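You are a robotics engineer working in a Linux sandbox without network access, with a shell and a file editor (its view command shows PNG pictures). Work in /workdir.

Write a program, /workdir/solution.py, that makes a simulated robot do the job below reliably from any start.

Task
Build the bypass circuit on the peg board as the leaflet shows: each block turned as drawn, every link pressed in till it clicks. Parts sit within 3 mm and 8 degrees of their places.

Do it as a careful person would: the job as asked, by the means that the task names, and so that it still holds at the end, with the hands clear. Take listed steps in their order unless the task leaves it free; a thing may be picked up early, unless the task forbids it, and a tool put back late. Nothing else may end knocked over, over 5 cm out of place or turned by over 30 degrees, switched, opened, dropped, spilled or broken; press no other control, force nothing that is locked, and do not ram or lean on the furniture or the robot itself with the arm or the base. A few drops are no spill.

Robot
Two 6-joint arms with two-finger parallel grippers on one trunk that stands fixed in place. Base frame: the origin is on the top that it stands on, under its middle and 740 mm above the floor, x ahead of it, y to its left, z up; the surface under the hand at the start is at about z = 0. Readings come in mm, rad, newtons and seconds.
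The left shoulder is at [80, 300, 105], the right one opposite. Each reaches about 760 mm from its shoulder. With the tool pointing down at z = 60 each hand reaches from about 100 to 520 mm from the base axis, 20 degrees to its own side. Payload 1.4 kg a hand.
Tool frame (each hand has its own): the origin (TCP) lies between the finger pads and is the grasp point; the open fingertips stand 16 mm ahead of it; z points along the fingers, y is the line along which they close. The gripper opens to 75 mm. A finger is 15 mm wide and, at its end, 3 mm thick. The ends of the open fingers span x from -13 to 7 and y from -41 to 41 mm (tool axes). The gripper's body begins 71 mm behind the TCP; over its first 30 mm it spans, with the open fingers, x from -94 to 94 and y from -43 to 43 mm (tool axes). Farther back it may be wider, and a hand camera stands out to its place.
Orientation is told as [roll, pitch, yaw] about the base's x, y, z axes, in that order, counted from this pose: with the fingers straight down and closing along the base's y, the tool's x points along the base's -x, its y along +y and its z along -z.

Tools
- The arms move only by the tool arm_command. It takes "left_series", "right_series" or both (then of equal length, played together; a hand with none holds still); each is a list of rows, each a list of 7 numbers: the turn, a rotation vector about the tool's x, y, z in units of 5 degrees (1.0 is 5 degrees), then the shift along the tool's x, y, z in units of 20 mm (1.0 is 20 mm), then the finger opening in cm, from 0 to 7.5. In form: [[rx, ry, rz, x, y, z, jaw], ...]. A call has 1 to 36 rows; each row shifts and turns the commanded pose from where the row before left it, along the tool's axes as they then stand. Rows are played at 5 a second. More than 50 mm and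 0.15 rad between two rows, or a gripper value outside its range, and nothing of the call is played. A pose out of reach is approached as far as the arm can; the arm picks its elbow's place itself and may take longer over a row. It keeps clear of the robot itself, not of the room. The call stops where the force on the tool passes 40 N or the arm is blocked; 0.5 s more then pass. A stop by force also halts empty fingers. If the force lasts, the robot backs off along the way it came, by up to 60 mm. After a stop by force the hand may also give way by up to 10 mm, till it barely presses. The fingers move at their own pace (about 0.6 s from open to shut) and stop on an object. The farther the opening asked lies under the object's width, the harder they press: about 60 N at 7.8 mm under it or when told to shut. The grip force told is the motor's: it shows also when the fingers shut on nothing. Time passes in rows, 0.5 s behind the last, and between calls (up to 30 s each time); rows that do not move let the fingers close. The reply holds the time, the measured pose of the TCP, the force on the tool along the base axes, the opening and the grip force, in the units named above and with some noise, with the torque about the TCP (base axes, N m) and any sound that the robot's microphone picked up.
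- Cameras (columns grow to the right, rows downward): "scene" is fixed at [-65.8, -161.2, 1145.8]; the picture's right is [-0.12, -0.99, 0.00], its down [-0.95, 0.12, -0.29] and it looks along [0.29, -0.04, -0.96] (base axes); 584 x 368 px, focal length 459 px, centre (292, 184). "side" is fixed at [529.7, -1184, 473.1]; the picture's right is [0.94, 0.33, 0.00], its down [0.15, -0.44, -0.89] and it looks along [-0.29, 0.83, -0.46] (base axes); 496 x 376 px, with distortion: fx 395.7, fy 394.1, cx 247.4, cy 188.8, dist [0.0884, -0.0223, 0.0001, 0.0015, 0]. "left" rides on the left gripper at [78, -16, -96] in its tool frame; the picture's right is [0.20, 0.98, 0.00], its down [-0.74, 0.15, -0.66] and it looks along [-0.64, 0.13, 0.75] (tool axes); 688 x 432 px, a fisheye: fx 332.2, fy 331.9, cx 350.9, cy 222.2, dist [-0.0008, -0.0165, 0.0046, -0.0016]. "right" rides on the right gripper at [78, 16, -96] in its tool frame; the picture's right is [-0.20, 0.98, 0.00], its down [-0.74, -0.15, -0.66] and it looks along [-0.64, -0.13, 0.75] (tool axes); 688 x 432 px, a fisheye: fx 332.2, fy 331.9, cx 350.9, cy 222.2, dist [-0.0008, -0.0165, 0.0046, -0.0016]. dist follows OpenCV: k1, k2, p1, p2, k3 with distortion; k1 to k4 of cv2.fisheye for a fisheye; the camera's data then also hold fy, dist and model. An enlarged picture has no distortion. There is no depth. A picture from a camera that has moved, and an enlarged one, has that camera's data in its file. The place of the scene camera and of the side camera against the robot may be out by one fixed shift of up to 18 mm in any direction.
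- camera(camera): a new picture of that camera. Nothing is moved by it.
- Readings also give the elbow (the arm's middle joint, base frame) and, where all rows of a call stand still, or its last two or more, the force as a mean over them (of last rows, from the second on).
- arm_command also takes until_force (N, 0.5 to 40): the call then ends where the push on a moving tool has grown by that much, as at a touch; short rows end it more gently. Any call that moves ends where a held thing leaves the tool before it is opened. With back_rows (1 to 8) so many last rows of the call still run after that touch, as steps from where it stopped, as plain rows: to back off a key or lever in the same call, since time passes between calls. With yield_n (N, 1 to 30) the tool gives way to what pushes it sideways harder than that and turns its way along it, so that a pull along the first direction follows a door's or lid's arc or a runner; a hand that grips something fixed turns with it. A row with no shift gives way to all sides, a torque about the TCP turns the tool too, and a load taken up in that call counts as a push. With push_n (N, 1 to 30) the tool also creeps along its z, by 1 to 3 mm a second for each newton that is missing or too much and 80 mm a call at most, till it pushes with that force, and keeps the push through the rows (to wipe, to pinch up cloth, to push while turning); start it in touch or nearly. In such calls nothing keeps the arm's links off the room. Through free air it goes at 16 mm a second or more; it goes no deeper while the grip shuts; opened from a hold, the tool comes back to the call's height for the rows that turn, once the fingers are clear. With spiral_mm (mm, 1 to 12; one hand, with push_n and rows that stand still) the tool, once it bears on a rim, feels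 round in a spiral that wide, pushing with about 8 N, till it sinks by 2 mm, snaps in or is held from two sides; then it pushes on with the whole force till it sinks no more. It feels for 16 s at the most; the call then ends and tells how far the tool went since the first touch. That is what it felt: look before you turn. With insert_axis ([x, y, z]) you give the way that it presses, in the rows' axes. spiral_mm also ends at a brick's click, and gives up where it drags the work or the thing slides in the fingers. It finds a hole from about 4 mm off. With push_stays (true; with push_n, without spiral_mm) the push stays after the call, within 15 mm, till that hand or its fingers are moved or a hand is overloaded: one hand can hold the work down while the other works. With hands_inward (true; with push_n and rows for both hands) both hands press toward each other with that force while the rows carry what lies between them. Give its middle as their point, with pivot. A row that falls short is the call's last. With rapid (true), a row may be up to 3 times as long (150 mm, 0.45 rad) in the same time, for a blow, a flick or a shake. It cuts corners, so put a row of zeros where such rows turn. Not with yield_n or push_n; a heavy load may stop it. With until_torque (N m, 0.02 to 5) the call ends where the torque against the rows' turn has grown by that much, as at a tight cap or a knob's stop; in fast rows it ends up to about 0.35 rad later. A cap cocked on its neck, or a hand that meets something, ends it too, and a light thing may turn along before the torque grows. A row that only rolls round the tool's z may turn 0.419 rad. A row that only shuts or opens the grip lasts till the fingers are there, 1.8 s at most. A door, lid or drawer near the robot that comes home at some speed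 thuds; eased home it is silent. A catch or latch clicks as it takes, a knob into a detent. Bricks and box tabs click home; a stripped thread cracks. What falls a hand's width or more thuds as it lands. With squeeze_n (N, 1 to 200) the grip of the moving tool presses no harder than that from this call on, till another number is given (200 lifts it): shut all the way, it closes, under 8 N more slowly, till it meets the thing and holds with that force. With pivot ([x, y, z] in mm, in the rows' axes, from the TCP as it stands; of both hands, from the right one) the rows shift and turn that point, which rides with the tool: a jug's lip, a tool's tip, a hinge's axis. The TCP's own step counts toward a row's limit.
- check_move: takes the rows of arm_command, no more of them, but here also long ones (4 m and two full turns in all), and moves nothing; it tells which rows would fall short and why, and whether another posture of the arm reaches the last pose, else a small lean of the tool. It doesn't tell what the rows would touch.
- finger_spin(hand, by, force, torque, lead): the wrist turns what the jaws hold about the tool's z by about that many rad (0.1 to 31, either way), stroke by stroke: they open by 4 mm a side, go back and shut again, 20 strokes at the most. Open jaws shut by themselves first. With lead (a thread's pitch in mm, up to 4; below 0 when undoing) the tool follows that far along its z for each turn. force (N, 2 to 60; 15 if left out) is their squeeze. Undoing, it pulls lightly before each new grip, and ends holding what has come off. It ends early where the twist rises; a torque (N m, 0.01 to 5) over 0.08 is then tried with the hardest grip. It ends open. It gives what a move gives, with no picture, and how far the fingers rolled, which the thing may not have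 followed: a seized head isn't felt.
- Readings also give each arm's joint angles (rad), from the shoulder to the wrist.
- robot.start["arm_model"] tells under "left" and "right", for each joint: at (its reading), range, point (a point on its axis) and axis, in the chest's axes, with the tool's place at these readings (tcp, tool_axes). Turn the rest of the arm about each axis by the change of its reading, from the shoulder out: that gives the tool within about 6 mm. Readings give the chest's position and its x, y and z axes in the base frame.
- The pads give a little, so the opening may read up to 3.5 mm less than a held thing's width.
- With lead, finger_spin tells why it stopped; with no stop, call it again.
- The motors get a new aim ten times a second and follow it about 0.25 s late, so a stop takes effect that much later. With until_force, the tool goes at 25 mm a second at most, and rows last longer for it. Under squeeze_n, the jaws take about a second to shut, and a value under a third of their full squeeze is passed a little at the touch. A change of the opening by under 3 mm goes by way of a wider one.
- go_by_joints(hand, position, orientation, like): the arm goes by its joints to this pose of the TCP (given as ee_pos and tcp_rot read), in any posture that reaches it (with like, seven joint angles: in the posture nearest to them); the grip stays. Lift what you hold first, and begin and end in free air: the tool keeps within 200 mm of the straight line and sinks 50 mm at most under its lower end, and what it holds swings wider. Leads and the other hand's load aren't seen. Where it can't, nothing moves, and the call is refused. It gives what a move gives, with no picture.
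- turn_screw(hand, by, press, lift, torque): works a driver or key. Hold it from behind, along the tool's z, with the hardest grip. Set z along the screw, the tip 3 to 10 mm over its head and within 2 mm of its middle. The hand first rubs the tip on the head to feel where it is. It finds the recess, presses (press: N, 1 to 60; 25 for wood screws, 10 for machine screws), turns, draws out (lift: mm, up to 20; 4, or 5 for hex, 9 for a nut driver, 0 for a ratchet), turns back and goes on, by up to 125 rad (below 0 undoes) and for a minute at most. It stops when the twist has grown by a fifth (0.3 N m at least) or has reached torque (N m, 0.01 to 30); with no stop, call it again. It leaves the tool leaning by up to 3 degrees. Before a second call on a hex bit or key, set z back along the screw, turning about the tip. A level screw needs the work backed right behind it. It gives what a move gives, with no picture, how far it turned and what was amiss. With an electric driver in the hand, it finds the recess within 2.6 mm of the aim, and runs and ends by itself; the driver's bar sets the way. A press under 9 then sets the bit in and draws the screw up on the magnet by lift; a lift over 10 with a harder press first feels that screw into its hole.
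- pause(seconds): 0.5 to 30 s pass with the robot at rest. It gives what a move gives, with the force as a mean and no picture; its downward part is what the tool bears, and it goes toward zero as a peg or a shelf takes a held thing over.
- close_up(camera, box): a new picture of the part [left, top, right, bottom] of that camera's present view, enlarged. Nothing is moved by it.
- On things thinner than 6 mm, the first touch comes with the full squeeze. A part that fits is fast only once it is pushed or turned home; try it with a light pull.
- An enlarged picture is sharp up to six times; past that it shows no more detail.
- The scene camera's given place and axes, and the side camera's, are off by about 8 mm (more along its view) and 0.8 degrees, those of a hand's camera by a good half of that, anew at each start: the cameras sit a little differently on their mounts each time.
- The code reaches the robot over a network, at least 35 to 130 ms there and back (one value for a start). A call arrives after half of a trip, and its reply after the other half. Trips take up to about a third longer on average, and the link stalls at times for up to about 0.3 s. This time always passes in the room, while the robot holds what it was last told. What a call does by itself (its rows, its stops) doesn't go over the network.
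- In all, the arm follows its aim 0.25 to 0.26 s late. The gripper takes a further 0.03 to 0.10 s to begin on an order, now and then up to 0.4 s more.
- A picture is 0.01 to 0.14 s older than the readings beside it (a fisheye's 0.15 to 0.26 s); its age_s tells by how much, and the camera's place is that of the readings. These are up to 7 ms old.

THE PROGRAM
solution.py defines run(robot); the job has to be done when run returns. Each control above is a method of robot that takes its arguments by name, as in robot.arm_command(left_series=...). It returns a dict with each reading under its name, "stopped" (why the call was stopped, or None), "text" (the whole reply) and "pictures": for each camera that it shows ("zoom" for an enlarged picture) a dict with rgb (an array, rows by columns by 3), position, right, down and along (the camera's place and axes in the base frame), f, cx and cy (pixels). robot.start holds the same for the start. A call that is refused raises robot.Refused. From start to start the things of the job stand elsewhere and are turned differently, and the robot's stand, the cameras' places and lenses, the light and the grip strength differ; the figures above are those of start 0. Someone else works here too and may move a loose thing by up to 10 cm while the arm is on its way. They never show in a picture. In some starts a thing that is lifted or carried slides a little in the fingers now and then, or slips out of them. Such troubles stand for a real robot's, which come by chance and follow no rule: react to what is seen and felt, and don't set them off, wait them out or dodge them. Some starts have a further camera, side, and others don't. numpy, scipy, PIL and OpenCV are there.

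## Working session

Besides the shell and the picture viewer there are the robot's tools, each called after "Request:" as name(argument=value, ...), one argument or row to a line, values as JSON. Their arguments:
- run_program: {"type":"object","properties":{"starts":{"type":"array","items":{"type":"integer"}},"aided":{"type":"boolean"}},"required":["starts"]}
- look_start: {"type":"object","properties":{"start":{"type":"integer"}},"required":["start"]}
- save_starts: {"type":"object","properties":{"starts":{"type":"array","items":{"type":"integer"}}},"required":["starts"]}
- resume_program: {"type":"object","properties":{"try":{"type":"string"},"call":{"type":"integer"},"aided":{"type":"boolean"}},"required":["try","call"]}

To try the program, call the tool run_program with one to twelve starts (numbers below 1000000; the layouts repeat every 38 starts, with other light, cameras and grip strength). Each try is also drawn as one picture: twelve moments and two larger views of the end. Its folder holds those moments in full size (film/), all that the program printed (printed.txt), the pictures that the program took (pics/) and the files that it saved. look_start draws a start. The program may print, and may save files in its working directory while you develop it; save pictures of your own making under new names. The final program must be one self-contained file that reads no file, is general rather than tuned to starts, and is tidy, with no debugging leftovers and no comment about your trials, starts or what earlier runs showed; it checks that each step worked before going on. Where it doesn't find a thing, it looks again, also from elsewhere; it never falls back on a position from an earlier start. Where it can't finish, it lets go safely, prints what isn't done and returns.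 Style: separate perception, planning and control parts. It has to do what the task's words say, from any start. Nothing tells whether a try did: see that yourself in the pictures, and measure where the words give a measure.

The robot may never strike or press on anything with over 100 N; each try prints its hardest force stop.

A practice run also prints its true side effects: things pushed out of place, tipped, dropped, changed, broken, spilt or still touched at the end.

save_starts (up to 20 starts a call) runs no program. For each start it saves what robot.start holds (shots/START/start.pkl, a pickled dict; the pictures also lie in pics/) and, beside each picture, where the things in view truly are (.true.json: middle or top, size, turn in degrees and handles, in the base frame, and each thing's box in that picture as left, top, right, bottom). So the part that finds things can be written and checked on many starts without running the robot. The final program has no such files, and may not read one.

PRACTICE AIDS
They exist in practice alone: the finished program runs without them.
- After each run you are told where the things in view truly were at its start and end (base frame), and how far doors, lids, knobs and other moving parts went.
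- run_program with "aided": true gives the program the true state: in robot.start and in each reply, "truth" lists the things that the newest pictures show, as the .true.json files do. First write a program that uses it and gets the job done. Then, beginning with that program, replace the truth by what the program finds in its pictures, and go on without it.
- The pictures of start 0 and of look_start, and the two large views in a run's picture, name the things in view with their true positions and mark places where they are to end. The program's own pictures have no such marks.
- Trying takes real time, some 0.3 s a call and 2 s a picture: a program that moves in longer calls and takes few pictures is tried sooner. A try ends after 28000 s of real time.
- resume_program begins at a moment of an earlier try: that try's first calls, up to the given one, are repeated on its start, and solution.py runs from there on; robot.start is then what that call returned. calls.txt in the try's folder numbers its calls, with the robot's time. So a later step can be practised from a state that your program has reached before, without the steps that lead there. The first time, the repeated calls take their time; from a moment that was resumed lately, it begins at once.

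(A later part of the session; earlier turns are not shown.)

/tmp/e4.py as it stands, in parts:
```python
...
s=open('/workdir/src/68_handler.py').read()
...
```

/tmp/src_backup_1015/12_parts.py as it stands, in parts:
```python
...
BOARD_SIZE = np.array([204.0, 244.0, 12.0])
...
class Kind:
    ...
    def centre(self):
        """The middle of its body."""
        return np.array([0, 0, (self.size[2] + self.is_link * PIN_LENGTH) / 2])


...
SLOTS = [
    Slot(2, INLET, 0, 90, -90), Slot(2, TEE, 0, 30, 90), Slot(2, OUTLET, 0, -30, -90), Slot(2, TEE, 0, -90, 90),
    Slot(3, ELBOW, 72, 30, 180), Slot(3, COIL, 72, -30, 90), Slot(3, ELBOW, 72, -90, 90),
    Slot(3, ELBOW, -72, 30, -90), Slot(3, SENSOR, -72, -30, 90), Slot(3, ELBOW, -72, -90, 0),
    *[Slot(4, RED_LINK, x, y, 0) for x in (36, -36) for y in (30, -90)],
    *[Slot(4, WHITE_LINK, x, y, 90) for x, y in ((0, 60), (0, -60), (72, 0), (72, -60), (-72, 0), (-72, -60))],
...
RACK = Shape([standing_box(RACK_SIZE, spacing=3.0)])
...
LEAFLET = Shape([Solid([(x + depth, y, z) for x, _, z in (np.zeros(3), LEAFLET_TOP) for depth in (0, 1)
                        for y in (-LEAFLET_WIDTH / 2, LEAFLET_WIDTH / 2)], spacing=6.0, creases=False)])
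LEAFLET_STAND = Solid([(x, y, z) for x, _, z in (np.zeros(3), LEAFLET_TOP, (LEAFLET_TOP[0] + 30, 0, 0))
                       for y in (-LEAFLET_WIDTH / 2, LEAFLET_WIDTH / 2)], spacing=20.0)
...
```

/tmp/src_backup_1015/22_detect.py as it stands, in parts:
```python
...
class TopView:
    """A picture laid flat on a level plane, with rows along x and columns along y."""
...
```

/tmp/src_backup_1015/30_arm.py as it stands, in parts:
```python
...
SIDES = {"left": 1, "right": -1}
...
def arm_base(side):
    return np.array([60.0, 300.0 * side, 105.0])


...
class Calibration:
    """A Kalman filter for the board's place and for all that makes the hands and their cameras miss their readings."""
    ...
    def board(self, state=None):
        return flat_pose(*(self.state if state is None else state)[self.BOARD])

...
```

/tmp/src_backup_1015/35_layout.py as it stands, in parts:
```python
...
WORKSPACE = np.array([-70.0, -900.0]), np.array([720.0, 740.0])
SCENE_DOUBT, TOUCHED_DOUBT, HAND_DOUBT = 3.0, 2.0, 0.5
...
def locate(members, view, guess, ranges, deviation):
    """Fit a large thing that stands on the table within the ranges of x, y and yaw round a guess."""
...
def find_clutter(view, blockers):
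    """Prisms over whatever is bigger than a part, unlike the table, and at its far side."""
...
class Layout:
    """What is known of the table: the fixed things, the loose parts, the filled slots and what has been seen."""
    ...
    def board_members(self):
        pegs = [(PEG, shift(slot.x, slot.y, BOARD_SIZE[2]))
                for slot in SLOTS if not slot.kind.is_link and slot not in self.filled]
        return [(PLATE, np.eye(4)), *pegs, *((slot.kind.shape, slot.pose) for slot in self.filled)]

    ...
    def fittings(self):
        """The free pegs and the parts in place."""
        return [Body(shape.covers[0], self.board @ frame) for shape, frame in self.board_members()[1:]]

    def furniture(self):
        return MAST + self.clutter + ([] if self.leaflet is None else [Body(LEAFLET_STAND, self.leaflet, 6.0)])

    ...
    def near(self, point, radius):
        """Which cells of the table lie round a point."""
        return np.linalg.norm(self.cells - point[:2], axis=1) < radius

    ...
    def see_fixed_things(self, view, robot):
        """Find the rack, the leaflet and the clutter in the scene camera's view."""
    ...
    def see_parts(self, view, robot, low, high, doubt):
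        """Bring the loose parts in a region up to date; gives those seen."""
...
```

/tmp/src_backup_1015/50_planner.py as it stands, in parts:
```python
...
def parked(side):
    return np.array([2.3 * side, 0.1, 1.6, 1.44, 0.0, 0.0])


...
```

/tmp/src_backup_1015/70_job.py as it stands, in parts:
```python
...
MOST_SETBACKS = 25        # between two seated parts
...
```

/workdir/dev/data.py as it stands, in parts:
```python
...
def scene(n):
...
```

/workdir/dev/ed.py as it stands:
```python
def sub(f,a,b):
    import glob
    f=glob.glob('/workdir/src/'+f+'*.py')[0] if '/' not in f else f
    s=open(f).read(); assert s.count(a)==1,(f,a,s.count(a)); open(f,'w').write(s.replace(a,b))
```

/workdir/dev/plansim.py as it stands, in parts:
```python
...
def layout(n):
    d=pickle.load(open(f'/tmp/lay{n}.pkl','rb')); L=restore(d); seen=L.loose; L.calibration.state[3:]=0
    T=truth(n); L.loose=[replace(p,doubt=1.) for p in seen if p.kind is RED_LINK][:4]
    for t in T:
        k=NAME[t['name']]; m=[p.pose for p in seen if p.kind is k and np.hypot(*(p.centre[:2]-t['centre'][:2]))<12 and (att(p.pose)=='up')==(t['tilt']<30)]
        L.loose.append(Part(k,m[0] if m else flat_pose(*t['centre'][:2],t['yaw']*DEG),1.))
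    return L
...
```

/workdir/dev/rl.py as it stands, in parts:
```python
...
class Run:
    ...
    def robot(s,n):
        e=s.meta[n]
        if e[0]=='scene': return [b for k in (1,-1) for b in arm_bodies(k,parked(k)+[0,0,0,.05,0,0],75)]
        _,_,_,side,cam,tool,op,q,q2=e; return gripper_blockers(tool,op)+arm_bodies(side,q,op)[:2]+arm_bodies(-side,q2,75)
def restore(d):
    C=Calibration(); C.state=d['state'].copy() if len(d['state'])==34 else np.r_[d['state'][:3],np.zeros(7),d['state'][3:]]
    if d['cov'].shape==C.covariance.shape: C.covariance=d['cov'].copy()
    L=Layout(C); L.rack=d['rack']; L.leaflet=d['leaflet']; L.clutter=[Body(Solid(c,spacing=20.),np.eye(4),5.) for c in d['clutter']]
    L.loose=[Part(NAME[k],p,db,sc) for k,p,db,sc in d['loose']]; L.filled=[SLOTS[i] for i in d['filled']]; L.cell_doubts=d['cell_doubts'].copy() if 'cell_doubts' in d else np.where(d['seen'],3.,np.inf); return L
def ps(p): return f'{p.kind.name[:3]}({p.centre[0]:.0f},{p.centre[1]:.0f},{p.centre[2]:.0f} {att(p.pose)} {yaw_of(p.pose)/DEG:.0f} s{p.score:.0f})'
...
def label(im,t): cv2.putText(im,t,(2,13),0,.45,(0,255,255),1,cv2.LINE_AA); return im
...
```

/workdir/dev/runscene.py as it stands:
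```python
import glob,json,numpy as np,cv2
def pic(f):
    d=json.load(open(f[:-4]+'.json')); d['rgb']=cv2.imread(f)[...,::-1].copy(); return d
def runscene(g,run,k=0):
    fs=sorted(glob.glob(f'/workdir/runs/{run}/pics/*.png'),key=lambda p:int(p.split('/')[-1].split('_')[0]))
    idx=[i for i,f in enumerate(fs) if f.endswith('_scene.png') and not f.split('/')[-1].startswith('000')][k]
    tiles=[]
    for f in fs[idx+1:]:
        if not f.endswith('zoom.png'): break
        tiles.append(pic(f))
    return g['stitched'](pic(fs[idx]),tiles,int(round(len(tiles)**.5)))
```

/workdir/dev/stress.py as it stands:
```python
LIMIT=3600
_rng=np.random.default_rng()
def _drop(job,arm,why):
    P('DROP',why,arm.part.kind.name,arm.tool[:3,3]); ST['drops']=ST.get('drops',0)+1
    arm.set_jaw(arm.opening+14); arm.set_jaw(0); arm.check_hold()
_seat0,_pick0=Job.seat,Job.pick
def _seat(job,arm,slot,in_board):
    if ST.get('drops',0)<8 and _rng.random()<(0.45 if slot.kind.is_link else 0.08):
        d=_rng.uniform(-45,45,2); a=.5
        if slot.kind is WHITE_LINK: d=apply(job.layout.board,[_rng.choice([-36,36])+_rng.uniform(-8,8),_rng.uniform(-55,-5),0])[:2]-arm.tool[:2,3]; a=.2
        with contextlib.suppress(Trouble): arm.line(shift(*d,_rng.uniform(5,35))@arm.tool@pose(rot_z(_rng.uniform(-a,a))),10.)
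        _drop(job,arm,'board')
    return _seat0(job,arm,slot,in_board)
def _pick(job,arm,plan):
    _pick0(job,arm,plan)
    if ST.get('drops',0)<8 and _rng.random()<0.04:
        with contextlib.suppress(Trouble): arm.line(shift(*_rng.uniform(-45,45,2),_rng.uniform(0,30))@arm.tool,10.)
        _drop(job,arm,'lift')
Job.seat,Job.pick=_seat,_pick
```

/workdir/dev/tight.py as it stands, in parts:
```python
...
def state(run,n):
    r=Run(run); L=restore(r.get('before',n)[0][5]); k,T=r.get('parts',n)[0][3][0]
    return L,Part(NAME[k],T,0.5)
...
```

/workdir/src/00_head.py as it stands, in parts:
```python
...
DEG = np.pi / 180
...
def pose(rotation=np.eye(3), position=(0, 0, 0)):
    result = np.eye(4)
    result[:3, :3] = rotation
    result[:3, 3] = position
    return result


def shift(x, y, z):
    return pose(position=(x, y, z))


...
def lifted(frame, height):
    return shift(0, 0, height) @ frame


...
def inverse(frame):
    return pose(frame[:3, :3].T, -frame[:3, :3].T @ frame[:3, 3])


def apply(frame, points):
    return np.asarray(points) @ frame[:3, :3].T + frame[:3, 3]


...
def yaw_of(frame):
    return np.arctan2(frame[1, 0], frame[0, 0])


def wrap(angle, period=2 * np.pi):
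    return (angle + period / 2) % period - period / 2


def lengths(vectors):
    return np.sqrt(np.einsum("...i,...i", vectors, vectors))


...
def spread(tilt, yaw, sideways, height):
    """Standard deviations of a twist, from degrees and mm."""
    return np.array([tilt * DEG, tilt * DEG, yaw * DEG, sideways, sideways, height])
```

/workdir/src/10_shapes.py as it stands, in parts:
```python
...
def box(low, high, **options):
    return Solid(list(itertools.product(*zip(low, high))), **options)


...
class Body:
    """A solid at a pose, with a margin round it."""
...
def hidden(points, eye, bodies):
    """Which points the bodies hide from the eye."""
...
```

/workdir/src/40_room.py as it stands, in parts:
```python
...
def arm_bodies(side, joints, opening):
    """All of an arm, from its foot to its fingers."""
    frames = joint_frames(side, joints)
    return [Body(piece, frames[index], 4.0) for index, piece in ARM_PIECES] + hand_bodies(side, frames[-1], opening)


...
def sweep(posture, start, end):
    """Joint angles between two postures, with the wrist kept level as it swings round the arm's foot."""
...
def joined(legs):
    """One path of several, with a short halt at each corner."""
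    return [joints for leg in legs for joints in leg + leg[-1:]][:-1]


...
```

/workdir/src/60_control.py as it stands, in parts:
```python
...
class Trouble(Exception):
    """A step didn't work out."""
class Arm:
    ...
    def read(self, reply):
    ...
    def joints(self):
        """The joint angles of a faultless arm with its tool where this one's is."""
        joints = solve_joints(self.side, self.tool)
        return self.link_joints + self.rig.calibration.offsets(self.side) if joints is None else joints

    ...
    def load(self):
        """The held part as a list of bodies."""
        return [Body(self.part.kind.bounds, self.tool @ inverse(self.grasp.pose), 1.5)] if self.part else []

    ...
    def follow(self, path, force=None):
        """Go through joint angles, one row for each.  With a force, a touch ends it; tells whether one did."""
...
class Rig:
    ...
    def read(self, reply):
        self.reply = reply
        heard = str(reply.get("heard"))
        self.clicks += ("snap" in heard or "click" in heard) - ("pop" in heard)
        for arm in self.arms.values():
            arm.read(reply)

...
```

View /tmp/o.png

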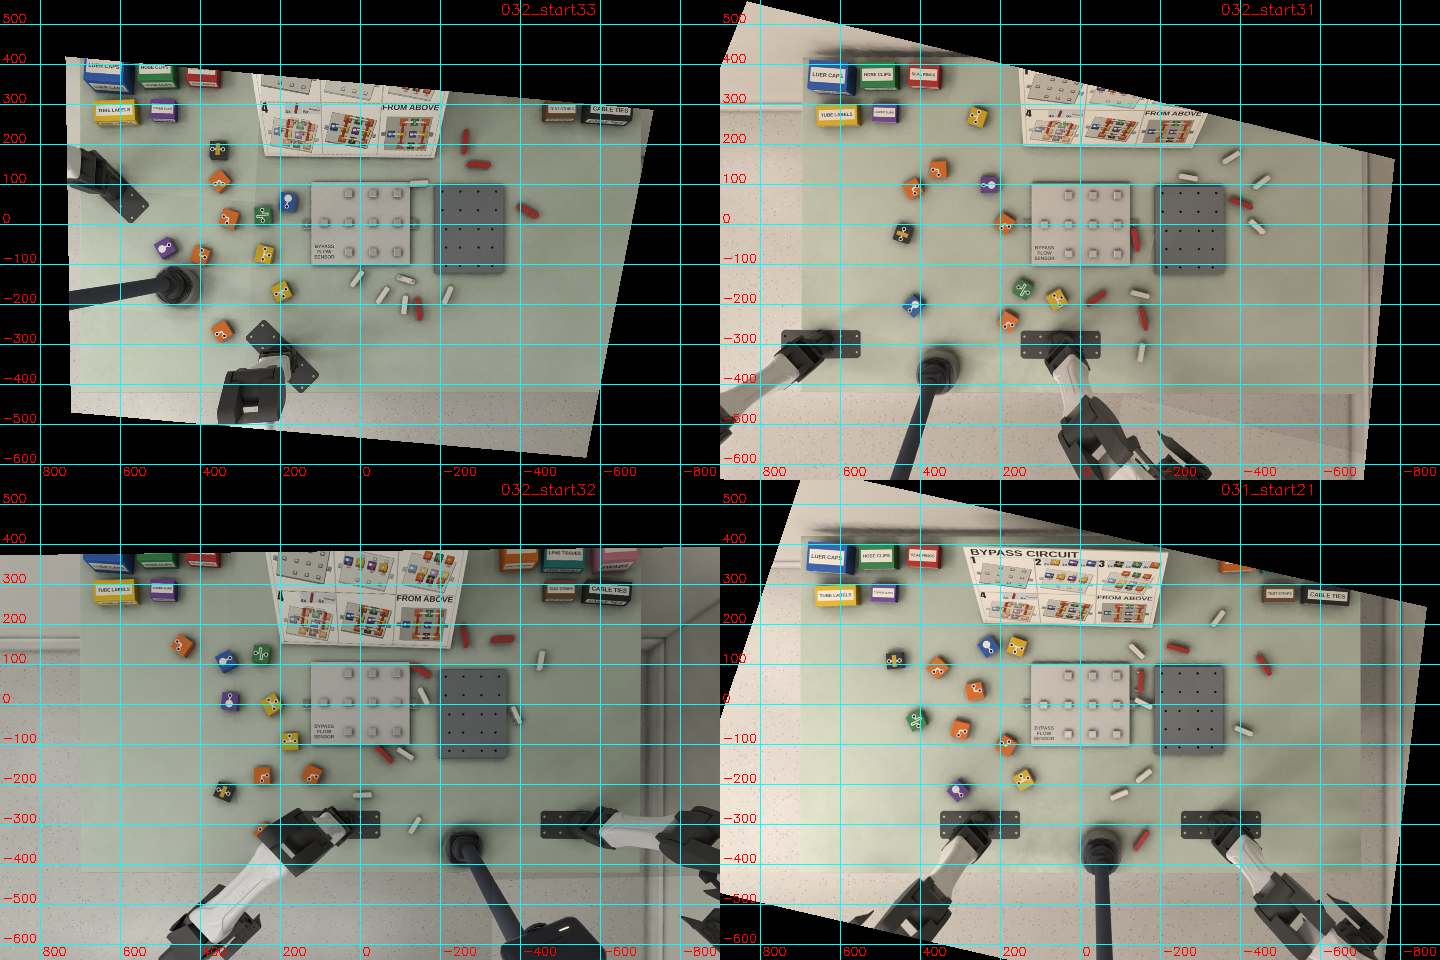

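```bash
cd /workdir/dev && export OMP_NUM_THREADS=1 && cp -r ../src /tmp/src_v1 && python3 - <<'EOF'
from ed import sub
# kit
sub('12','''RACK_SIZE = np.array([216.0, 168.0, 12.0])
''','''TABLE_CORNER = np.array([420.0, 700.0])      # from the board, which is screwed to the table's middle
RACK_SIZE = np.array([216.0, 168.0, 12.0])
''')
sub('12','''MAST = [Body(''','''WALL = box((TABLE_CORNER[0], -1500, 0), (TABLE_CORNER[0] + 300, 1500, 1200), spacing=1e4)
MAST = [Body(''')
# top view
sub('22','''    """A picture laid flat on a level plane, with rows along x and columns along y."""
    CELL = 2.0

    def __init__(self, view, low, high, height, blockers):
        picture, camera = view
        x, y = np.meshgrid(*(np.arange(a, b, self.CELL) for a, b in zip(low, high)), indexing="ij")
        self.points = np.dstack([x, y, np.full_like(x, height)])
''','''    """A picture laid flat on a rectangle in a level frame, with rows along its x and columns along its y."""
    CELL = 2.0

    def __init__(self, view, frame, low, high, blockers):
        picture, camera = view
        x, y = np.meshgrid(*(np.arange(a, b, self.CELL) for a, b in zip(low, high)), indexing="ij")
        self.corner, self.points = frame @ shift(*low, 0), apply(frame, np.dstack([x, y, np.zeros_like(x)]))
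''')
sub('22','''        """Which places (x, y) show with room for a part round them."""
''','''        """Which places show with room for a part round them."""
''')
sub('22','''np.round((places - self.points[0, 0, :2]) / self.CELL)''','''np.round(apply(inverse(self.corner), places)[:, :2] / self.CELL)''')
sub('22','''            found.append((self.points[cell], yaws[np.argmax([layer[cell] for layer in responses])], response[cell]))
''','''            yaw = yaw_of(self.corner) + yaws[np.argmax([layer[cell] for layer in responses])]
            found.append((self.points[cell], yaw, response[cell]))
''')
# layout
sub('35','''WORKSPACE = np.array([-70.0, -900.0]), np.array([720.0, 740.0])
''','''TABLE_CELLS = np.insert(np.mgrid[-380:341:20, -660:661:20].reshape(2, -1).T, 2, 0, 1)     # in the board's frame
''')
sub('35','''def find_clutter(view, blockers):
    """Prisms over whatever is bigger than a part, unlike the table, and at its far side."""
    top = TopView(view, (560, WORKSPACE[0][1]), (760, WORKSPACE[1][1]), 0.0, blockers)
    table = TopView(view, (400, -700), (600, 600), 0.0, blockers).usual
''','''def find_clutter(view, board, blockers):
    """Prisms over whatever is bigger than a part, unlike the table, and at its far side."""
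    top = TopView(view, board, (220, -TABLE_CORNER[1]), TABLE_CORNER - (20, 0), blockers)
    table = TopView(view, board, (50, -TABLE_CORNER[1]), (250, TABLE_CORNER[1]), blockers).usual
''')
sub('35','''        self.cells = np.mgrid[-30:680:20, WORKSPACE[0][1] + 10:WORKSPACE[1][1]:20].reshape(2, -1).T
        self.cell_doubts = np.full(len(self.cells), np.inf)   # of the best view of each cell of the table
''','''        self.cell_doubts = np.full(len(TABLE_CELLS), np.inf)   # of the best view of each cell of the table
''')
sub('35','''    def missing(self):
''','''    @property
    def cells(self):
        return apply(self.board, TABLE_CELLS)

    def from_board(self, point):
        """A point's x and y in the board's frame."""
        return apply(inverse(self.board), point)[:2]

    def missing(self):
''')
sub('35','''        return MAST + self.clutter + ([] if self.leaflet is None else [Body(LEAFLET_STAND, self.leaflet, 6.0)])
''','''        leaflet = [] if self.leaflet is None else [Body(LEAFLET_STAND, self.leaflet, 6.0)]
        return [*MAST, Body(WALL, self.board), *self.clutter, *leaflet]
''')
sub('35','''np.linalg.norm(self.cells - point[:2], axis=1) < radius''','''lengths((self.cells - point)[:, :2]) < radius''')
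sub('35','''        return self.cells[np.isfinite(self.cell_doubts) & self.near(self.board[:3, 3], 360)
                          & (np.abs(self.cells[:, 0] - 310) < 210)]
''','''        is_handy = (lengths(TABLE_CELLS) < 360) & (np.abs(TABLE_CELLS[:, 0] + 40) < 210)
        return self.cells[np.isfinite(self.cell_doubts) & is_handy, :2]
''')
sub('35','''        within_reach = np.any([self.near(arm_base(side), 680) for side in SIDES.values()], 0)
        cells = self.cells[(self.cell_doubts > doubt) & within_reach & self.near(self.board[:3, 3], 680)]
''','''        within_reach = np.any([self.near(arm_base(side), 720) for side in SIDES.values()], 0)
        cells = self.cells[(self.cell_doubts > doubt) & within_reach]
''')
sub('35','''cells[~hidden(np.insert(cells, 2, 2.0, 1), np.array([320.0, 0.0, 1e5]), self.furniture() + feet)]''',
 '''cells[~hidden(cells + (0, 0, 2), np.array([0.0, 0.0, 1e5]), self.furniture() + feet)]''')
sub('35','''        rack = locate([(RACK, np.eye(4))], view, shift(330, -100, 0), (130, 620, 9), spread(0.1, 2, 10, 0.1))
        leaflet = locate([(LEAFLET, np.eye(4))], view, shift(540, 0, 0), (90, 520, 12), spread(0.7, 2, 10, 2))
''','''        behind = self.board @ shift(190, 0, 0)
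        rack = locate([(RACK, np.eye(4))], view, self.board, (130, 600, 9), spread(0.1, 2, 10, 0.1))
        leaflet = locate([(LEAFLET, np.eye(4))], view, behind, (90, 400, 12), spread(0.7, 2, 10, 2))
''')
sub('35','find_clutter(view, robot + self.furniture())','find_clutter(view, self.board, robot + self.furniture())')
sub('35','''np.all(np.abs(apply(inverse(self.board), part.centre)[:2]) < BOARD_SIZE[:2] / 2)''','''np.all(np.abs(self.from_board(part.centre)) < BOARD_SIZE[:2] / 2)''')
sub('35','''    def see_parts(self, view, robot, low, high, doubt):
        """Bring the loose parts in a region up to date; gives those seen."""
        screens = robot + self.furniture() + self.fittings()
        tops = [top := TopView(view, low, high, 16.0, screens)]
        if places := [(self.board @ slot.pose)[:2, 3] for slot in self.filled]:
''','''    def see_parts(self, view, robot, middle, reach, doubt):
        """Bring the loose parts up to date within a reach of a point, along the board's axes; gives those seen."""
        screens = robot + self.furniture() + self.fittings()
        low, high = self.from_board(middle) - reach, self.from_board(middle) + reach
        tops = [top := TopView(view, lifted(self.board, 16.0), low, high, screens)]
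        if places := [(slot.x, slot.y) for slot in self.filled]:
''')
sub('35','TopView(view, *over_blocks, 36.0, screens)','TopView(view, lifted(self.board, 36.0), *over_blocks, screens)')
sub('35','''if np.all((low < part.centre[:2]) & (part.centre[:2] < high))
''','''if np.all(np.abs(self.from_board(part.centre) - (low + high) / 2) < reach)
''')
# scout
sub('65','self.layout.see_parts(view, screens, point[:2] - radius, point[:2] + radius, HAND_DOUBT)','self.layout.see_parts(view, screens, point, radius, HAND_DOUBT)')
sub('65','robot, *WORKSPACE, SCENE_DOUBT)','robot, self.layout.board[:3, 3], TABLE_CORNER, SCENE_DOUBT)')
sub('65','''        best = np.argmax(neighbours @ np.exp(-np.linalg.norm(cells - anchor[:2, 3], axis=1) / 200))
        point = np.array([*cells[best], 10.0])
''','''        point = cells[np.argmax(neighbours @ np.exp(-lengths(cells - anchor[:3, 3]) / 200))] + (0, 0, 10)
''')
sub('65','(180, 520, 45))','(180, 520, 60))')
sub('65','''            drawn_in = np.array([arm.joints[0], -0.35, 2.0, 1.45, 0.0, 0.0])
            arm.follow(sweep(arm.posture, arm.joints, drawn_in) + sweep(arm.posture, drawn_in, parked(arm.side)))
''','''            first, last = arm.joints, parked(arm.side)
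            drawn_in = [np.array([joints[0], -0.35, 2.0, 1.45, 0.0, 0.0]) for joints in (first, last)]
            arm.follow(joined(sweep(arm.posture, a, b) for a, b in zip([first, *drawn_in], [*drawn_in, last])))
''')
# bumps
sub('60','''            if stopped and not force:
''','''            if stopped and not force:
                self.rig.bumps += 1
''')
sub('60','''        self.read(robot.start)
''','''        self.bumps = 0            # stops on ways that were thought to be free
        self.read(robot.start)
''')
sub('70','''MOST_SECONDS = 6000       # for the whole job
''','''MOST_BUMPS = 5            # in the whole job
MOST_SECONDS = 6000
''')
sub('70','''while setbacks < MOST_SETBACKS and self.rig.reply["clock"] < MOST_SECONDS:''','''while setbacks < MOST_SETBACKS and self.rig.bumps < MOST_BUMPS and self.rig.reply["clock"] < MOST_SECONDS:''')
EOF
grep -n "WORKSPACE\|\.cells\|TopView(" ../src/*.py | cut -c1-170; grep -h "was stopped" ../runs/02[2-9]*/out.txt ../runs/030*/out.txt | cut -c1-220 | head; cat rl.py plansim.py; grep -n "see_parts\|WORKSPACE" trace.py stress.py
```

```text
../src/35_layout.py:26:    top = TopView(view, board, (220, -TABLE_CORNER[1]), TABLE_CORNER - (20, 0), blockers)
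../src/35_layout.py:27:    table = TopView(view, board, (50, -TABLE_CORNER[1]), (250, TABLE_CORNER[1]), blockers).usual
../src/35_layout.py:167:        return lengths((self.cells - point)[:, :2]) < radius
../src/35_layout.py:172:        return self.cells[np.isfinite(self.cell_doubts) & is_handy, :2]
../src/35_layout.py:177:        cells = self.cells[(self.cell_doubts > doubt) & within_reach]
../src/35_layout.py:234:        tops = [top := TopView(view, lifted(self.board, 16.0), low, high, screens)]
../src/35_layout.py:238:                tops.append(TopView(view, lifted(self.board, 36.0), *over_blocks, screens))
../src/35_layout.py:259:        self.cell_doubts = np.minimum(self.cell_doubts, np.where(top.shows_clearly(self.cells), doubt, np.inf))
1068 1744  RECOVER the left arm was stopped: stopped in row 1 (right hand): the held thing left the tool; the commanded pose is now the measured one [(29.8, array([-109.9,  489.3,  155.7])), (0.0, array([250.8,  -4. , 15
from data import *
class Run:
    def __init__(s,name):
        s.dir=f'/workdir/runs/{name}'; s.log=pickle.load(open(s.dir+'/log.pkl','rb')); s.meta={e[1]:e for e in s.log if e[0] in('pic','scene')}
    def pic(s,n):
        e=s.meta[n]; rgb=cv2.imread(glob.glob(f'{s.dir}/p{n}.*')[0])[...,::-1].copy()
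        if e[0]=='pic': return Picture({**e[2],'rgb':rgb})
        return Picture(dict(rgb=rgb,f=e[2][0],cx=e[3][0]+.5,cy=e[3][1]+.5,position=e[4][:3,3],right=e[4][:3,0],down=e[4][:3,1],along=e[4][:3,2]))
    def get(s,what,n=None): return [e for e in s.log if e[0]==what and (n is None or e[1]==n)]
    def robot(s,n):
        e=s.meta[n]
        if e[0]=='scene': return [b for k in (1,-1) for b in arm_bodies(k,parked(k)+[0,0,0,.05,0,0],75)]
        _,_,_,side,cam,tool,op,q,q2=e; return gripper_blockers(tool,op)+arm_bodies(side,q,op)[:2]+arm_bodies(-side,q2,75)
def restore(d):
    C=Calibration(); C.state=d['state'].copy() if len(d['state'])==34 else np.r_[d['state'][:3],np.zeros(7),d['state'][3:]]
    if d['cov'].shape==C.covariance.shape: C.covariance=d['cov'].copy()
    L=Layout(C); L.rack=d['rack']; L.leaflet=d['leaflet']; L.clutter=[Body(Solid(c,spacing=20.),np.eye(4),5.) for c in d['clutter']]
    L.loose=[Part(NAME[k],p,db,sc) for k,p,db,sc in d['loose']]; L.filled=[SLOTS[i] for i in d['filled']]; L.cell_doubts=d['cell_doubts'].copy() if 'cell_doubts' in d else np.where(d['seen'],3.,np.inf); return L
def ps(p): return f'{p.kind.name[:3]}({p.centre[0]:.0f},{p.centre[1]:.0f},{p.centre[2]:.0f} {att(p.pose)} {yaw_of(p.pose)/DEG:.0f} s{p.score:.0f})'
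def crop(p,cam,kind,T,half=60,k=2,dots=True,bl=()):
    im=overlay(p,cam,[(kind.shape,np.eye(4))],T,bl,k=k) if dots else cv2.resize(p.rgb[...,::-1].copy(),None,fx=k,fy=k,interpolation=cv2.INTER_CUBIC)
    u=np.clip(p.project(apply(inverse(cam)@T,kind.centre)),half,[p.width-half,p.height-half]).astype(int); return im[(u[1]-half)*k:(u[1]+half)*k,(u[0]-half)*k:(u[0]+half)*k].copy()
def label(im,t): cv2.putText(im,t,(2,13),0,.45,(0,255,255),1,cv2.LINE_AA); return im
def sheet(ims,cols,f='/tmp/o.png'):
    ims=list(ims); ims+=[np.zeros_like(ims[0])]*(-len(ims)%cols); cv2.imwrite(f,np.vstack([np.hstack(ims[i:i+cols]) for i in range(0,len(ims),cols)]))
from rl import *
def layout(n):
    d=pickle.load(open(f'/tmp/lay{n}.pkl','rb')); L=restore(d); seen=L.loose; L.calibration.state[3:]=0
    T=truth(n); L.loose=[replace(p,doubt=1.) for p in seen if p.kind is RED_LINK][:4]
    for t in T:
        k=NAME[t['name']]; m=[p.pose for p in seen if p.kind is k and np.hypot(*(p.centre[:2]-t['centre'][:2]))<12 and (att(p.pose)=='up')==(t['tilt']<30)]
        L.loose.append(Part(k,m[0] if m else flat_pose(*t['centre'][:2],t['yaw']*DEG),1.))
    return L
def sim(n):
    L=layout(n); J={s:parked(s) for s in (1,-1)}; log=''; t0=time.time(); tp=0
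    def move(side,q,op,load=None,skip=None):
        nonlocal log,tp
        t=time.time(); room=Room(L.fixed_bodies()+[p.body for p in L.loose]+arm_bodies(-side,J[-side],75),floor=18.); path=find_path(Posture(side,np.zeros(6),op,load),room,J[side],q); tp+=time.time()-t
        if path is None: log+='!NOPATH '
        elif load:
            z=max(forward(side,j)[2,3] for j in path)
            if z>130: log+=f'^{z:.0f}'
        J[side]=q
    for step in (2,3,4):
        for it in range(40):
            slots=[s for s in SLOTS if s.step==step and s not in L.filled]; parts=[p for p in L.loose if any(s.kind is p.kind for s in slots)]
            if not parts: break
            plan=None
            for care in CARES:
                for direct in (True,False):
                    for p in parts:
                        plan=Planner(L,p,slots,J,care).plan((1,-1),direct)
                        if plan: break
                    if plan: break
                if plan: break
            if not plan: log+=f'STUCK{[(p.kind.name,p.centre.round(),att(p.pose)) for p in parts]} '; [L.loose.remove(p) for p in parts]; break
            s,g,p=plan.side,plan.grasp,plan.part; log+='LR'[s<0]+('' if care is CARES[0] else f'c{CARES.index(care)}')+('' if g.cost<1 else f'({g.cost:.0f})')
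            if np.any(J[-s]!=parked(-s)): move(-s,parked(-s),75)
            move(s,plan.hover,looking_width(g)); L.loose.remove(p); d=Planner(L,p,slots,J,care).delivery(s,g,True)
            if d and d.taken:
                log+='H'; move(s,solve_joints(s,d.target@g.pose),g.width,Body(p.kind.bounds,inverse(g.pose))); move(-s,solve_joints(-s,d.target@d.taken.pose@shift(0,0,-MEETING_RUN)),40)
                J[-s]=solve_joints(-s,d.target@d.taken.pose); J[s]=solve_joints(s,d.target@g.pose@shift(0,0,-MEETING_RUN)); move(s,parked(s),g.width+18); s,g=-s,d.taken; d=Planner(L,p,slots,J,care).delivery(s,g,False)
            if not d: log+='NODELIV '; continue
            move(s,solve_joints(s,lifted(d.target@g.pose,HOVER)),g.width,Body(p.kind.bounds,inverse(g.pose)))
            if d.slot: L.filled.append(d.slot); log+=' '
            else: L.loose.insert(0,Part(p.kind,d.target,1.)); log+='>'
    print(n,len(L.filled),'%.0fs/%.0fs'%(time.time()-t0,tp),log,flush=True)
if __name__=='__main__':
    for n in sys.argv[1:]: sim(int(n))
trace.py:39:hook(Layout,'see_parts',_sp0,_sp)
```

```bash
cd /workdir/dev && export OMP_NUM_THREADS=1 && python3 - <<'EOF'
from ed import sub
sub('60','''                self.rig.bumps += 1
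                raise Trouble(f"the {self.name} arm was stopped: {self.rig.reply['stopped']}")
''','''                reason = self.rig.reply["stopped"]
                self.rig.bumps += "force" in reason or "blocked" in reason
                raise Trouble(f"the {self.name} arm was stopped: {reason}")
''')
sub('12','(TABLE_CORNER[0] + 300, 1500, 1200)','(TABLE_CORNER[0] + 300, 1500, 900)')
EOF
sed -n 28,40p trace.py; cat env.py; cat > allscenes.py <<'EOF'
# scene detection on every layout, by counts; writes /tmp/full{n}.pkl
from rl import *
import runscene
WANT=collections.Counter(s.kind for s in SLOTS)
def load_scene(n):
    if n<20: return scene(n)
    return runscene.runscene(globals(),os.path.basename(glob.glob(f'/workdir/runs/03[12]_start{n}')[0]))
def lay(n,true=None):
    p=load_scene(n); L=Layout(Calibration())
    for ranges in ((120,440,6),(180,520,60)):
        fit=locate(L.board_members(),(p,p.told),shift(320,0,0),ranges,spread(0.8,2,10,10))
        if fit.support>0.5: break
    L.calibration.state[:3]=true if true is not None else (*fit.pose[:2,3],yaw_of(fit.pose))
    v=(p,L.board@inverse(fit.pose)@p.told)
    arms=[b for s in (1,-1) for b in arm_bodies(s,parked(s),75)]
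    L.see_fixed_things(v,arms); seen=L.see_parts(v,arms,L.board[:3,3],TABLE_CORNER,3.)
    return L,v,fit
import os
if __name__=='__main__':
  for n in map(int,sys.argv[1:]):
    t0=time.time(); L,v,fit=lay(n); got=collections.Counter(q.kind for q in L.loose)
    r=lambda T: None if T is None else (*np.round(L.from_board(T[:3,3])).astype(int).tolist(),round(wrap(yaw_of(T)-yaw_of(L.board))/DEG))
    print(n,'%.0fs'%(time.time()-t0),np.round(L.calibration.state[:3]*[1,1,1/DEG]),'cam',np.round(apply(inverse(L.board),v[1][:3,3])),'rack',r(L.rack),'leaf',r(L.leaflet),'cl',len(L.clutter),'xmin',min([round(apply(inverse(L.board),b.solid.corners)[:,0].min()) for b in L.clutter],default=0),'miss',{k.name[:3]:c for k,c in (WANT-got).items()},'extra',{k.name[:3]:c for k,c in (got-WANT).items()},flush=True)
EOF
time python3 allscenes.py 33 $(seq 20 32) 34 35 36 37
```

```text
def _pic(r,arm):
    ST['pic']=r; r.n=ST['calls']; cv2.imwrite(f'p{r.n}.png',r.rgb[...,::-1]); d={k:v for k,v in ST['last'][arm.name].items() if k!='rgb'}
    LOG.append(('pic',r.n,d,arm.side,arm.camera,arm.tool,arm.opening,arm.joints,arm.rig.arms[-arm.side].joints))
hook(Arm,'picture',after=_pic)
def _scene(r,rig): r.n=ST['calls']; cv2.imwrite(f'p{r.n}.png',r.rgb[...,::-1]); LOG.append(('scene',r.n,r.focal,r.centre,r.told))
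hook(Rig,'scene_picture',after=_scene)
def snap(L): return dict(state=L.calibration.state.copy(),cov=L.calibration.covariance.copy(),rack=L.rack,leaflet=L.leaflet,clutter=[b.solid.corners for b in L.clutter],loose=[(q.kind.name,q.pose,q.doubt,q.score) for q in L.loose],filled=[SLOTS.index(s) for s in L.filled],cell_doubts=L.cell_doubts.copy())
def _fb(f,L,view,robot,doubt): P(' board p%d'%view[0].n,'%.2f'%f.support,f.count,tw(inverse(L.board)@f.pose),'doubt',doubt*[57,57,57,1,1,1]); LOG.append(('board',view[0].n,view[1],f.pose,snap(L)))
hook(Layout,'fit_board',after=_fb)
def _sp0(L,view,robot,low,high,doubt): LOG.append(('before',view[0].n,view[1],low,high,snap(L),doubt)); ST['t']=time.time()
def _sp(r,L,view,robot,low,high,doubt): P(' parts p%d %.0fs'%(view[0].n,time.time()-ST['t']),*map(ps,r)); LOG.append(('parts',view[0].n,view[1],[(q.kind.name,q.pose) for q in r]))
hook(Layout,'see_parts',_sp0,_sp)
def _zoom(r,arm,body,picture):
import sys,pickle,glob,json,time; sys.path.insert(0,'/workdir/dev')
import build; build.load(globals())
from mont import mont
np.set_printoptions(precision=2,suppress=True,linewidth=170)
def overlay(pic,cam,members,group,blockers=(),img=None,col=(0,0,255),k=1):
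    if img is None: img=cv2.resize(np.ascontiguousarray(pic.rgb[...,::-1]),None,fx=k,fy=k,interpolation=cv2.INTER_CUBIC)
    p,t,s=visible_outline(members,blockers,group,cam); uv=pic.project(apply(inverse(cam)@group,p))
    for u in uv[pic.contains(uv)]: cv2.circle(img,tuple(int(x) for x in ((u+.5)*k-.5)*16),12,col,-1,cv2.LINE_AA,4)
    return img
def att(T): return 'up' if T[2,2]>.8 else 'down' if T[2,2]<-.8 else 'lie'
33 41s [ 444. -180.   45.] cam [-304.   55. 1104.] rack (-14, -268, 0) leaf (170, 27, -1) cl 4 xmin 246 miss {} extra {}
20 25s [ 355. -131.    0.] cam [-407.   96. 1398.] rack (-14, -268, 0) leaf (204, 14, -3) cl 4 xmin 248 miss {'sho': 1} extra {}
21 34s [373.  55.  -0.] cam [ 184.  -17. 1453.] rack (-14, -268, 0) leaf (202, 32, -2) cl 4 xmin 248 miss {} extra {}
22 36s [365.  34.  -0.] cam [-119.  188. 1509.] rack (-14, -268, 0) leaf (183, 16, 1) cl 2 xmin 252 miss {} extra {}
23 30s [ 365. -244.    0.] cam [-460. -189. 1488.] rack (-14, -269, 0) leaf (197, -18, 4) cl 4 xmin 246 miss {} extra {'lon': 1, 'sho': 1}
24 29s [347. 261.   0.] cam [-444.  136. 1087.] rack (-14, -268, 0) leaf (196, -37, 3) cl 4 xmin 246 miss {'lon': 1} extra {}
25 29s [ 369. -227.    1.] cam [-306.  -44. 1125.] rack (-2, -278, 1) leaf (193, 61, 1) cl 4 xmin 248 miss {} extra {}
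26 31s [374. 261.  -0.] cam [-346.   -7. 1135.] rack (-14, -268, 0) leaf (166, 64, 0) cl 5 xmin 248 miss {} extra {}
27 28s [343. 173.   0.] cam [-206.  333. 1452.] rack (-14, -268, 0) leaf (187, 0, 5) cl 3 xmin 252 miss {'lon': 1} extra {}
28 31s [364. 166.  -0.] cam [-501.   72. 1363.] rack (-16, -268, 0) leaf (207, 55, 1) cl 5 xmin 250 miss {'sho': 1} extra {}
29 30s [ 364. -240.    0.] cam [-446. -171. 1462.] rack (-14, -269, 0) leaf (187, 85, 2) cl 3 xmin 248 miss {} extra {}
30 22s [ 344. -136.    1.] cam [-376.  107. 1082.] rack (-14, -268, 0) leaf (167, 1, 1) cl 5 xmin 246 miss {} extra {}
31 24s [ 369. -352.    0.] cam [  65.   95. 1188.] rack (-14, -269, 0) leaf (193, -68, -1) cl 3 xmin 246 miss {} extra {}
32 30s [381. 245.   1.] cam [-358.  -28. 1209.] rack (-27, -277, 0) leaf (147, -13, -2) cl 0 xmin 0 miss {'elb': 1} extra {}
34 22s [345. 261.   1.] cam [-271. -276. 1083.] rack (-15, -272, 0) leaf (201, -47, 3) cl 2 xmin 250 miss {} extra {'lon': 1}
35 27s [335. -68.   0.] cam [-435.  -33. 1446.] rack (-14, -268, 0) leaf (196, -78, 1) cl 4 xmin 248 miss {'sho': 1} extra {}
36 28s [377. 170.  -0.] cam [-294.  227. 1098.] rack (-14, -268, 0) leaf (178, 31, -3) cl 4 xmin 248 miss {} extra {}
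37 26s [ 384. -364.    0.] cam [-555.  159. 1461.] rack (-4, -285, 1) leaf (205, -48, -1) cl 5 xmin 246 miss {'lon': 1} extra {}
real	8m44.807s
user	8m43.597s
sys	0m5.823s
```

```bash
cd /workdir/dev && export OMP_NUM_THREADS=1 && cat > /tmp/cl.py <<'EOF'
import sys; sys.path.insert(0,'/workdir/dev')
from allscenes import *
ims=[]
for n in map(int,sys.argv[1:]):
    p=load_scene(n); L=Layout(Calibration())
    for ranges in ((120,440,6),(180,520,60)):
        fit=locate(L.board_members(),(p,p.told),shift(320,0,0),ranges,spread(0.8,2,10,10))
        if fit.support>0.5: break
    L.calibration.state[:3]=(*fit.pose[:2,3],yaw_of(fit.pose)); v=(p,L.board@inverse(fit.pose)@p.told)
    arms=[b for s in (1,-1) for b in arm_bodies(s,parked(s),75)]
    L.see_fixed_things(v,arms); cl=L.clutter; L.clutter=[]
    top=TopView(v,L.board,(220,-700),TABLE_CORNER-(20,0),arms+L.furniture())
    im=top.rgb[...,::-1].astype(np.uint8).copy(); im[~top.shown]=0
    for b in cl:
        c=apply(inverse(top.corner),b.solid.corners)[:,:2]/2; cv2.polylines(im,[cv2.convexHull(c[:,::-1].astype(np.int32))],True,(0,0,255),1)
    print(n,p.focal,top.shown.mean(),len(cl))
    ims.append(label(cv2.resize(im[::-1,::-1].copy(),None,fx=1.6,fy=1.6),str(n)))
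cv2.imwrite('/tmp/o.png',np.vstack(ims))
EOF
python3 /tmp/cl.py 32 33 22 34
```

```text
32 [1113.9 1113.9] 0.24836507936507937 0
33 [1417.8 1417.8] 0.4768095238095238 4
22 [1792. 1792.] 0.5225396825396825 2
34 [1124.4 1124.4] 0.518079365079365 2
```

View /tmp/o.png

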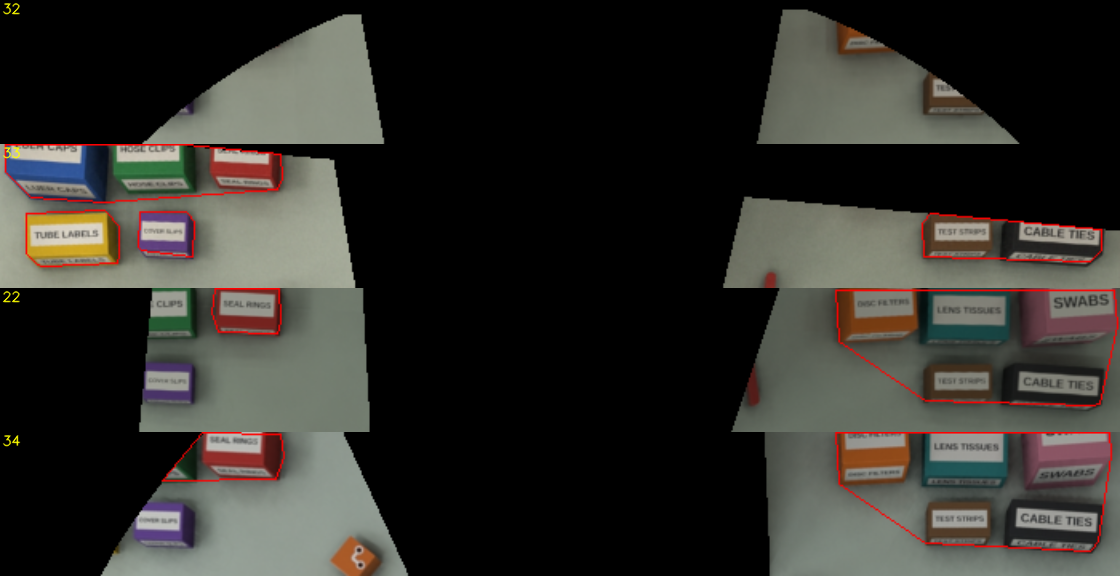

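```bash
cd /workdir/dev && export OMP_NUM_THREADS=1 && python3 - <<'EOF'
from ed import sub
sub('22','def __init__(self, view, frame, low, high, blockers):','def __init__(self, view, frame, low, high, blockers, coarsest=COARSEST):')
sub('22','np.linalg.norm(sight, axis=-1) < 1.3 * picture.focal[0]','lengths(sight) < coarsest * picture.focal[0]')
sub('22','''    """Which points are in a view, unhidden, and near enough for a pixel to the millimetre."""''','''    """Which points are in a view, unhidden, and near enough to make out a part."""''')
sub('22','(np.linalg.norm(seen, axis=1) < 1.3 * picture.focal[0])','(lengths(seen) < COARSEST * picture.focal[0])')
sub('22','''LEANING_COST = 10.0 ''','''COARSEST = 1.3            # mm to the pixel, at which a part can still be made out
LEANING_COST = 10.0 ''')
sub('35','''TABLE_CORNER - (20, 0), blockers)
''','''TABLE_CORNER - (20, 0), blockers, coarsest=4.0)
''')
sub('35','''        if cv2.contourArea(contour) * top.CELL ** 2 > 2700:
            columns, rows = cv2.approxPolyDP(cv2.convexHull(contour), 1.5, True)[:, 0].T
''','''        if cv2.contourArea(hull := cv2.convexHull(contour)) * top.CELL ** 2 > 2700:
            columns, rows = cv2.approxPolyDP(hull, 1.5, True)[:, 0].T
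''')
EOF
sed -i 's/arms+L.furniture())$/arms+L.furniture(),4.)/' /tmp/cl.py; python3 /tmp/cl.py 32 22 34 31 4 8
```

```text
32 [1113.9 1113.9] 0.5921587301587301 5
22 [1792. 1792.] 0.5225396825396825 4
34 [1124.4 1124.4] 0.5264444444444445 3
31 [1160.7 1160.7] 0.4151111111111111 3
4 [1280.8 1280.8] 0.6378095238095238 5
8 [1161.9 1161.9] 0.37793650793650796 3
```

View /tmp/o.png

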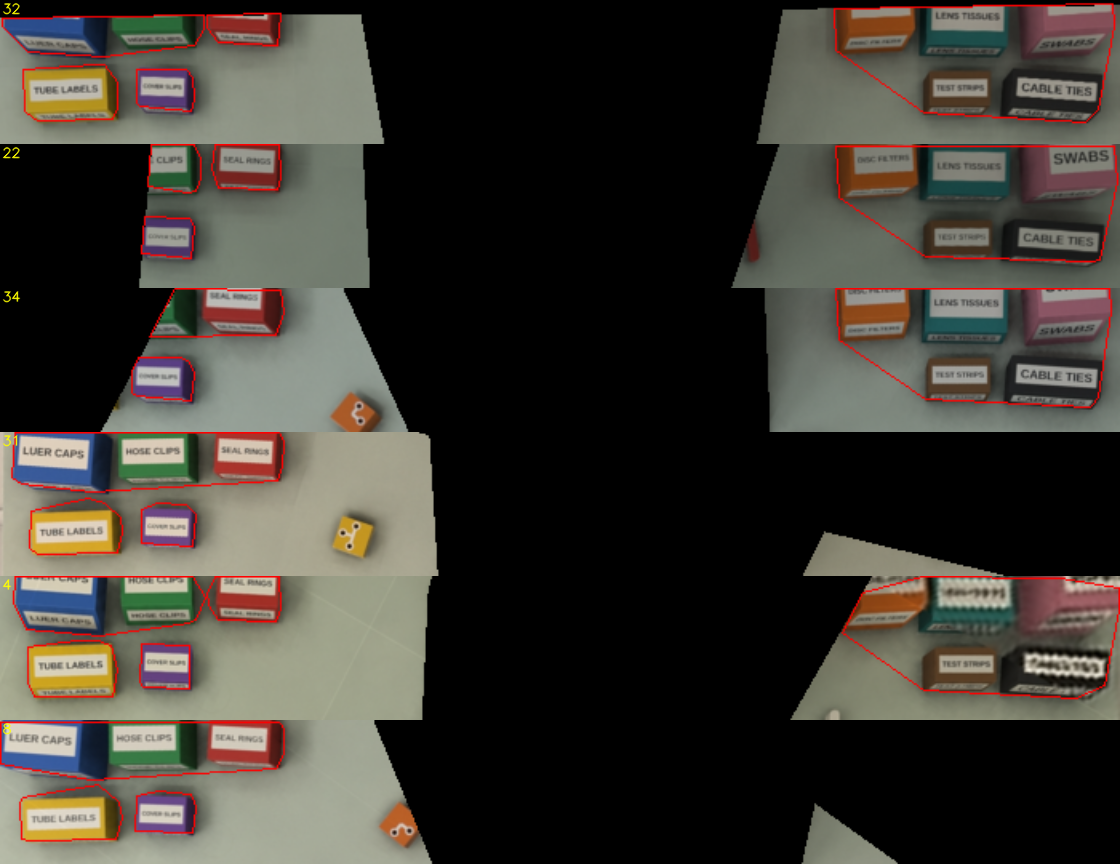

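```bash
cd /workdir/dev && export OMP_NUM_THREADS=1 && cat > /tmp/areas.py <<'EOF'
import sys; sys.path.insert(0,'/workdir/dev')
from allscenes import *
for n in map(int,sys.argv[1:]):
    p=load_scene(n); L=Layout(Calibration())
    for ranges in ((120,440,6),(180,520,60)):
        fit=locate(L.board_members(),(p,p.told),shift(320,0,0),ranges,spread(0.8,2,10,10))
        if fit.support>0.5: break
    L.calibration.state[:3]=(*fit.pose[:2,3],yaw_of(fit.pose)); v=(p,L.board@inverse(fit.pose)@p.told)
    arms=[b for s in (1,-1) for b in arm_bodies(s,parked(s),75)]
    top=TopView(v,L.board,(130,250),(310,700),arms,4.)
    tints=top.tints(TopView(v,L.board,(50,-700),(250,700),arms).usual)
    st=((np.abs(tints[...,:2]).max(-1)>0.2)|(tints[...,2]<-0.7))&top.shown
    st=cv2.morphologyEx(st.astype(np.uint8),cv2.MORPH_OPEN,np.ones((2,2)))
    print(n,sorted(int(a) for c in cv2.findContours(st,cv2.RETR_EXTERNAL,cv2.CHAIN_APPROX_SIMPLE)[0] if (a:=cv2.contourArea(cv2.convexHull(c))*4)>1200),flush=True)
EOF
python3 /tmp/areas.py 34 31 8 22 24 33 37 25 ; cat > plan33.py <<'EOF'
import allscenes, plansim, os
from rl import *
def layout(n):
    f=f'/tmp/full{n}.pkl'
    if not os.path.exists(f):
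        L,v,fit=allscenes.lay(n,(431.5,-205.3,45*DEG) if n==33 else None)
        pickle.dump(dict(state=L.calibration.state,cov=L.calibration.covariance,rack=L.rack,leaflet=L.leaflet,clutter=[b.solid.corners for b in L.clutter],loose=[(q.kind.name,q.pose,1.,q.score) for q in L.loose],filled=[],cell_doubts=L.cell_doubts),open(f,'wb'))
    L=restore(pickle.load(open(f,'rb'))); L.calibration.state[3:]=0
    return L
plansim.layout=layout
if __name__=='__main__':
    for n in sys.argv[1:]:
        L=layout(int(n)); print(*[ps(p)+'r%d'%np.hypot(*(p.centre[:2]-(60,-300))) for p in L.loose]); plansim.sim(int(n))
EOF
timeout 500 python3 plan33.py 33
```

```text
34 [1418, 3642]
31 [1334, 3310, 6692]
8 [3604, 7100]
22 [1808, 3100]
24 [3204, 6858]
33 [1950, 3192, 6944]
37 [3324, 6692]
25 [1330, 3202, 6852]
sen(310,171,9 up 133 s264)r533 coi(273,-22,8 up 48 s264)r350 lon(739,-309,12 up 132 s222)r679 elb(259,114,8 up 177 s208)r459 elb(209,32,8 up 116 s205)r364 elb(95,18,8 up -67 s202)r319 out(47,93,8 up -14 s198)r393 tee(208,-91,8 up -59 s197)r255 sho(343,-370,13 up -169 s193)r291 sho(601,-238,16 up 140 s189)r544 sho(328,-296,12 up -172 s170)r267 tee(173,-187,9 up -109 s163)r159 lon(744,-476,12 up 105 s162)r706 inl(341,-41,8 up -145 s146)r382 elb(-0,-152,8 up 166 s145)r159 sho(413,-383,5 down 117 s134)r362 sho(457,-483,12 up -159 s125)r437 sho(365,-425,12 up 39 s122)r329 lon(756,-246,12 up 41 s96)r698 lon(382,-457,12 up 53 s88)r357
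33 19 13s/2s R R R Rc1(5) R(2) R R R R R(3) R R R R R R(2)>R RH^244^208>R Rc2(8)>R Rc3(13)>R STUCK[('long link', array([ 744., -476.,   12.]), 'up')] 
```

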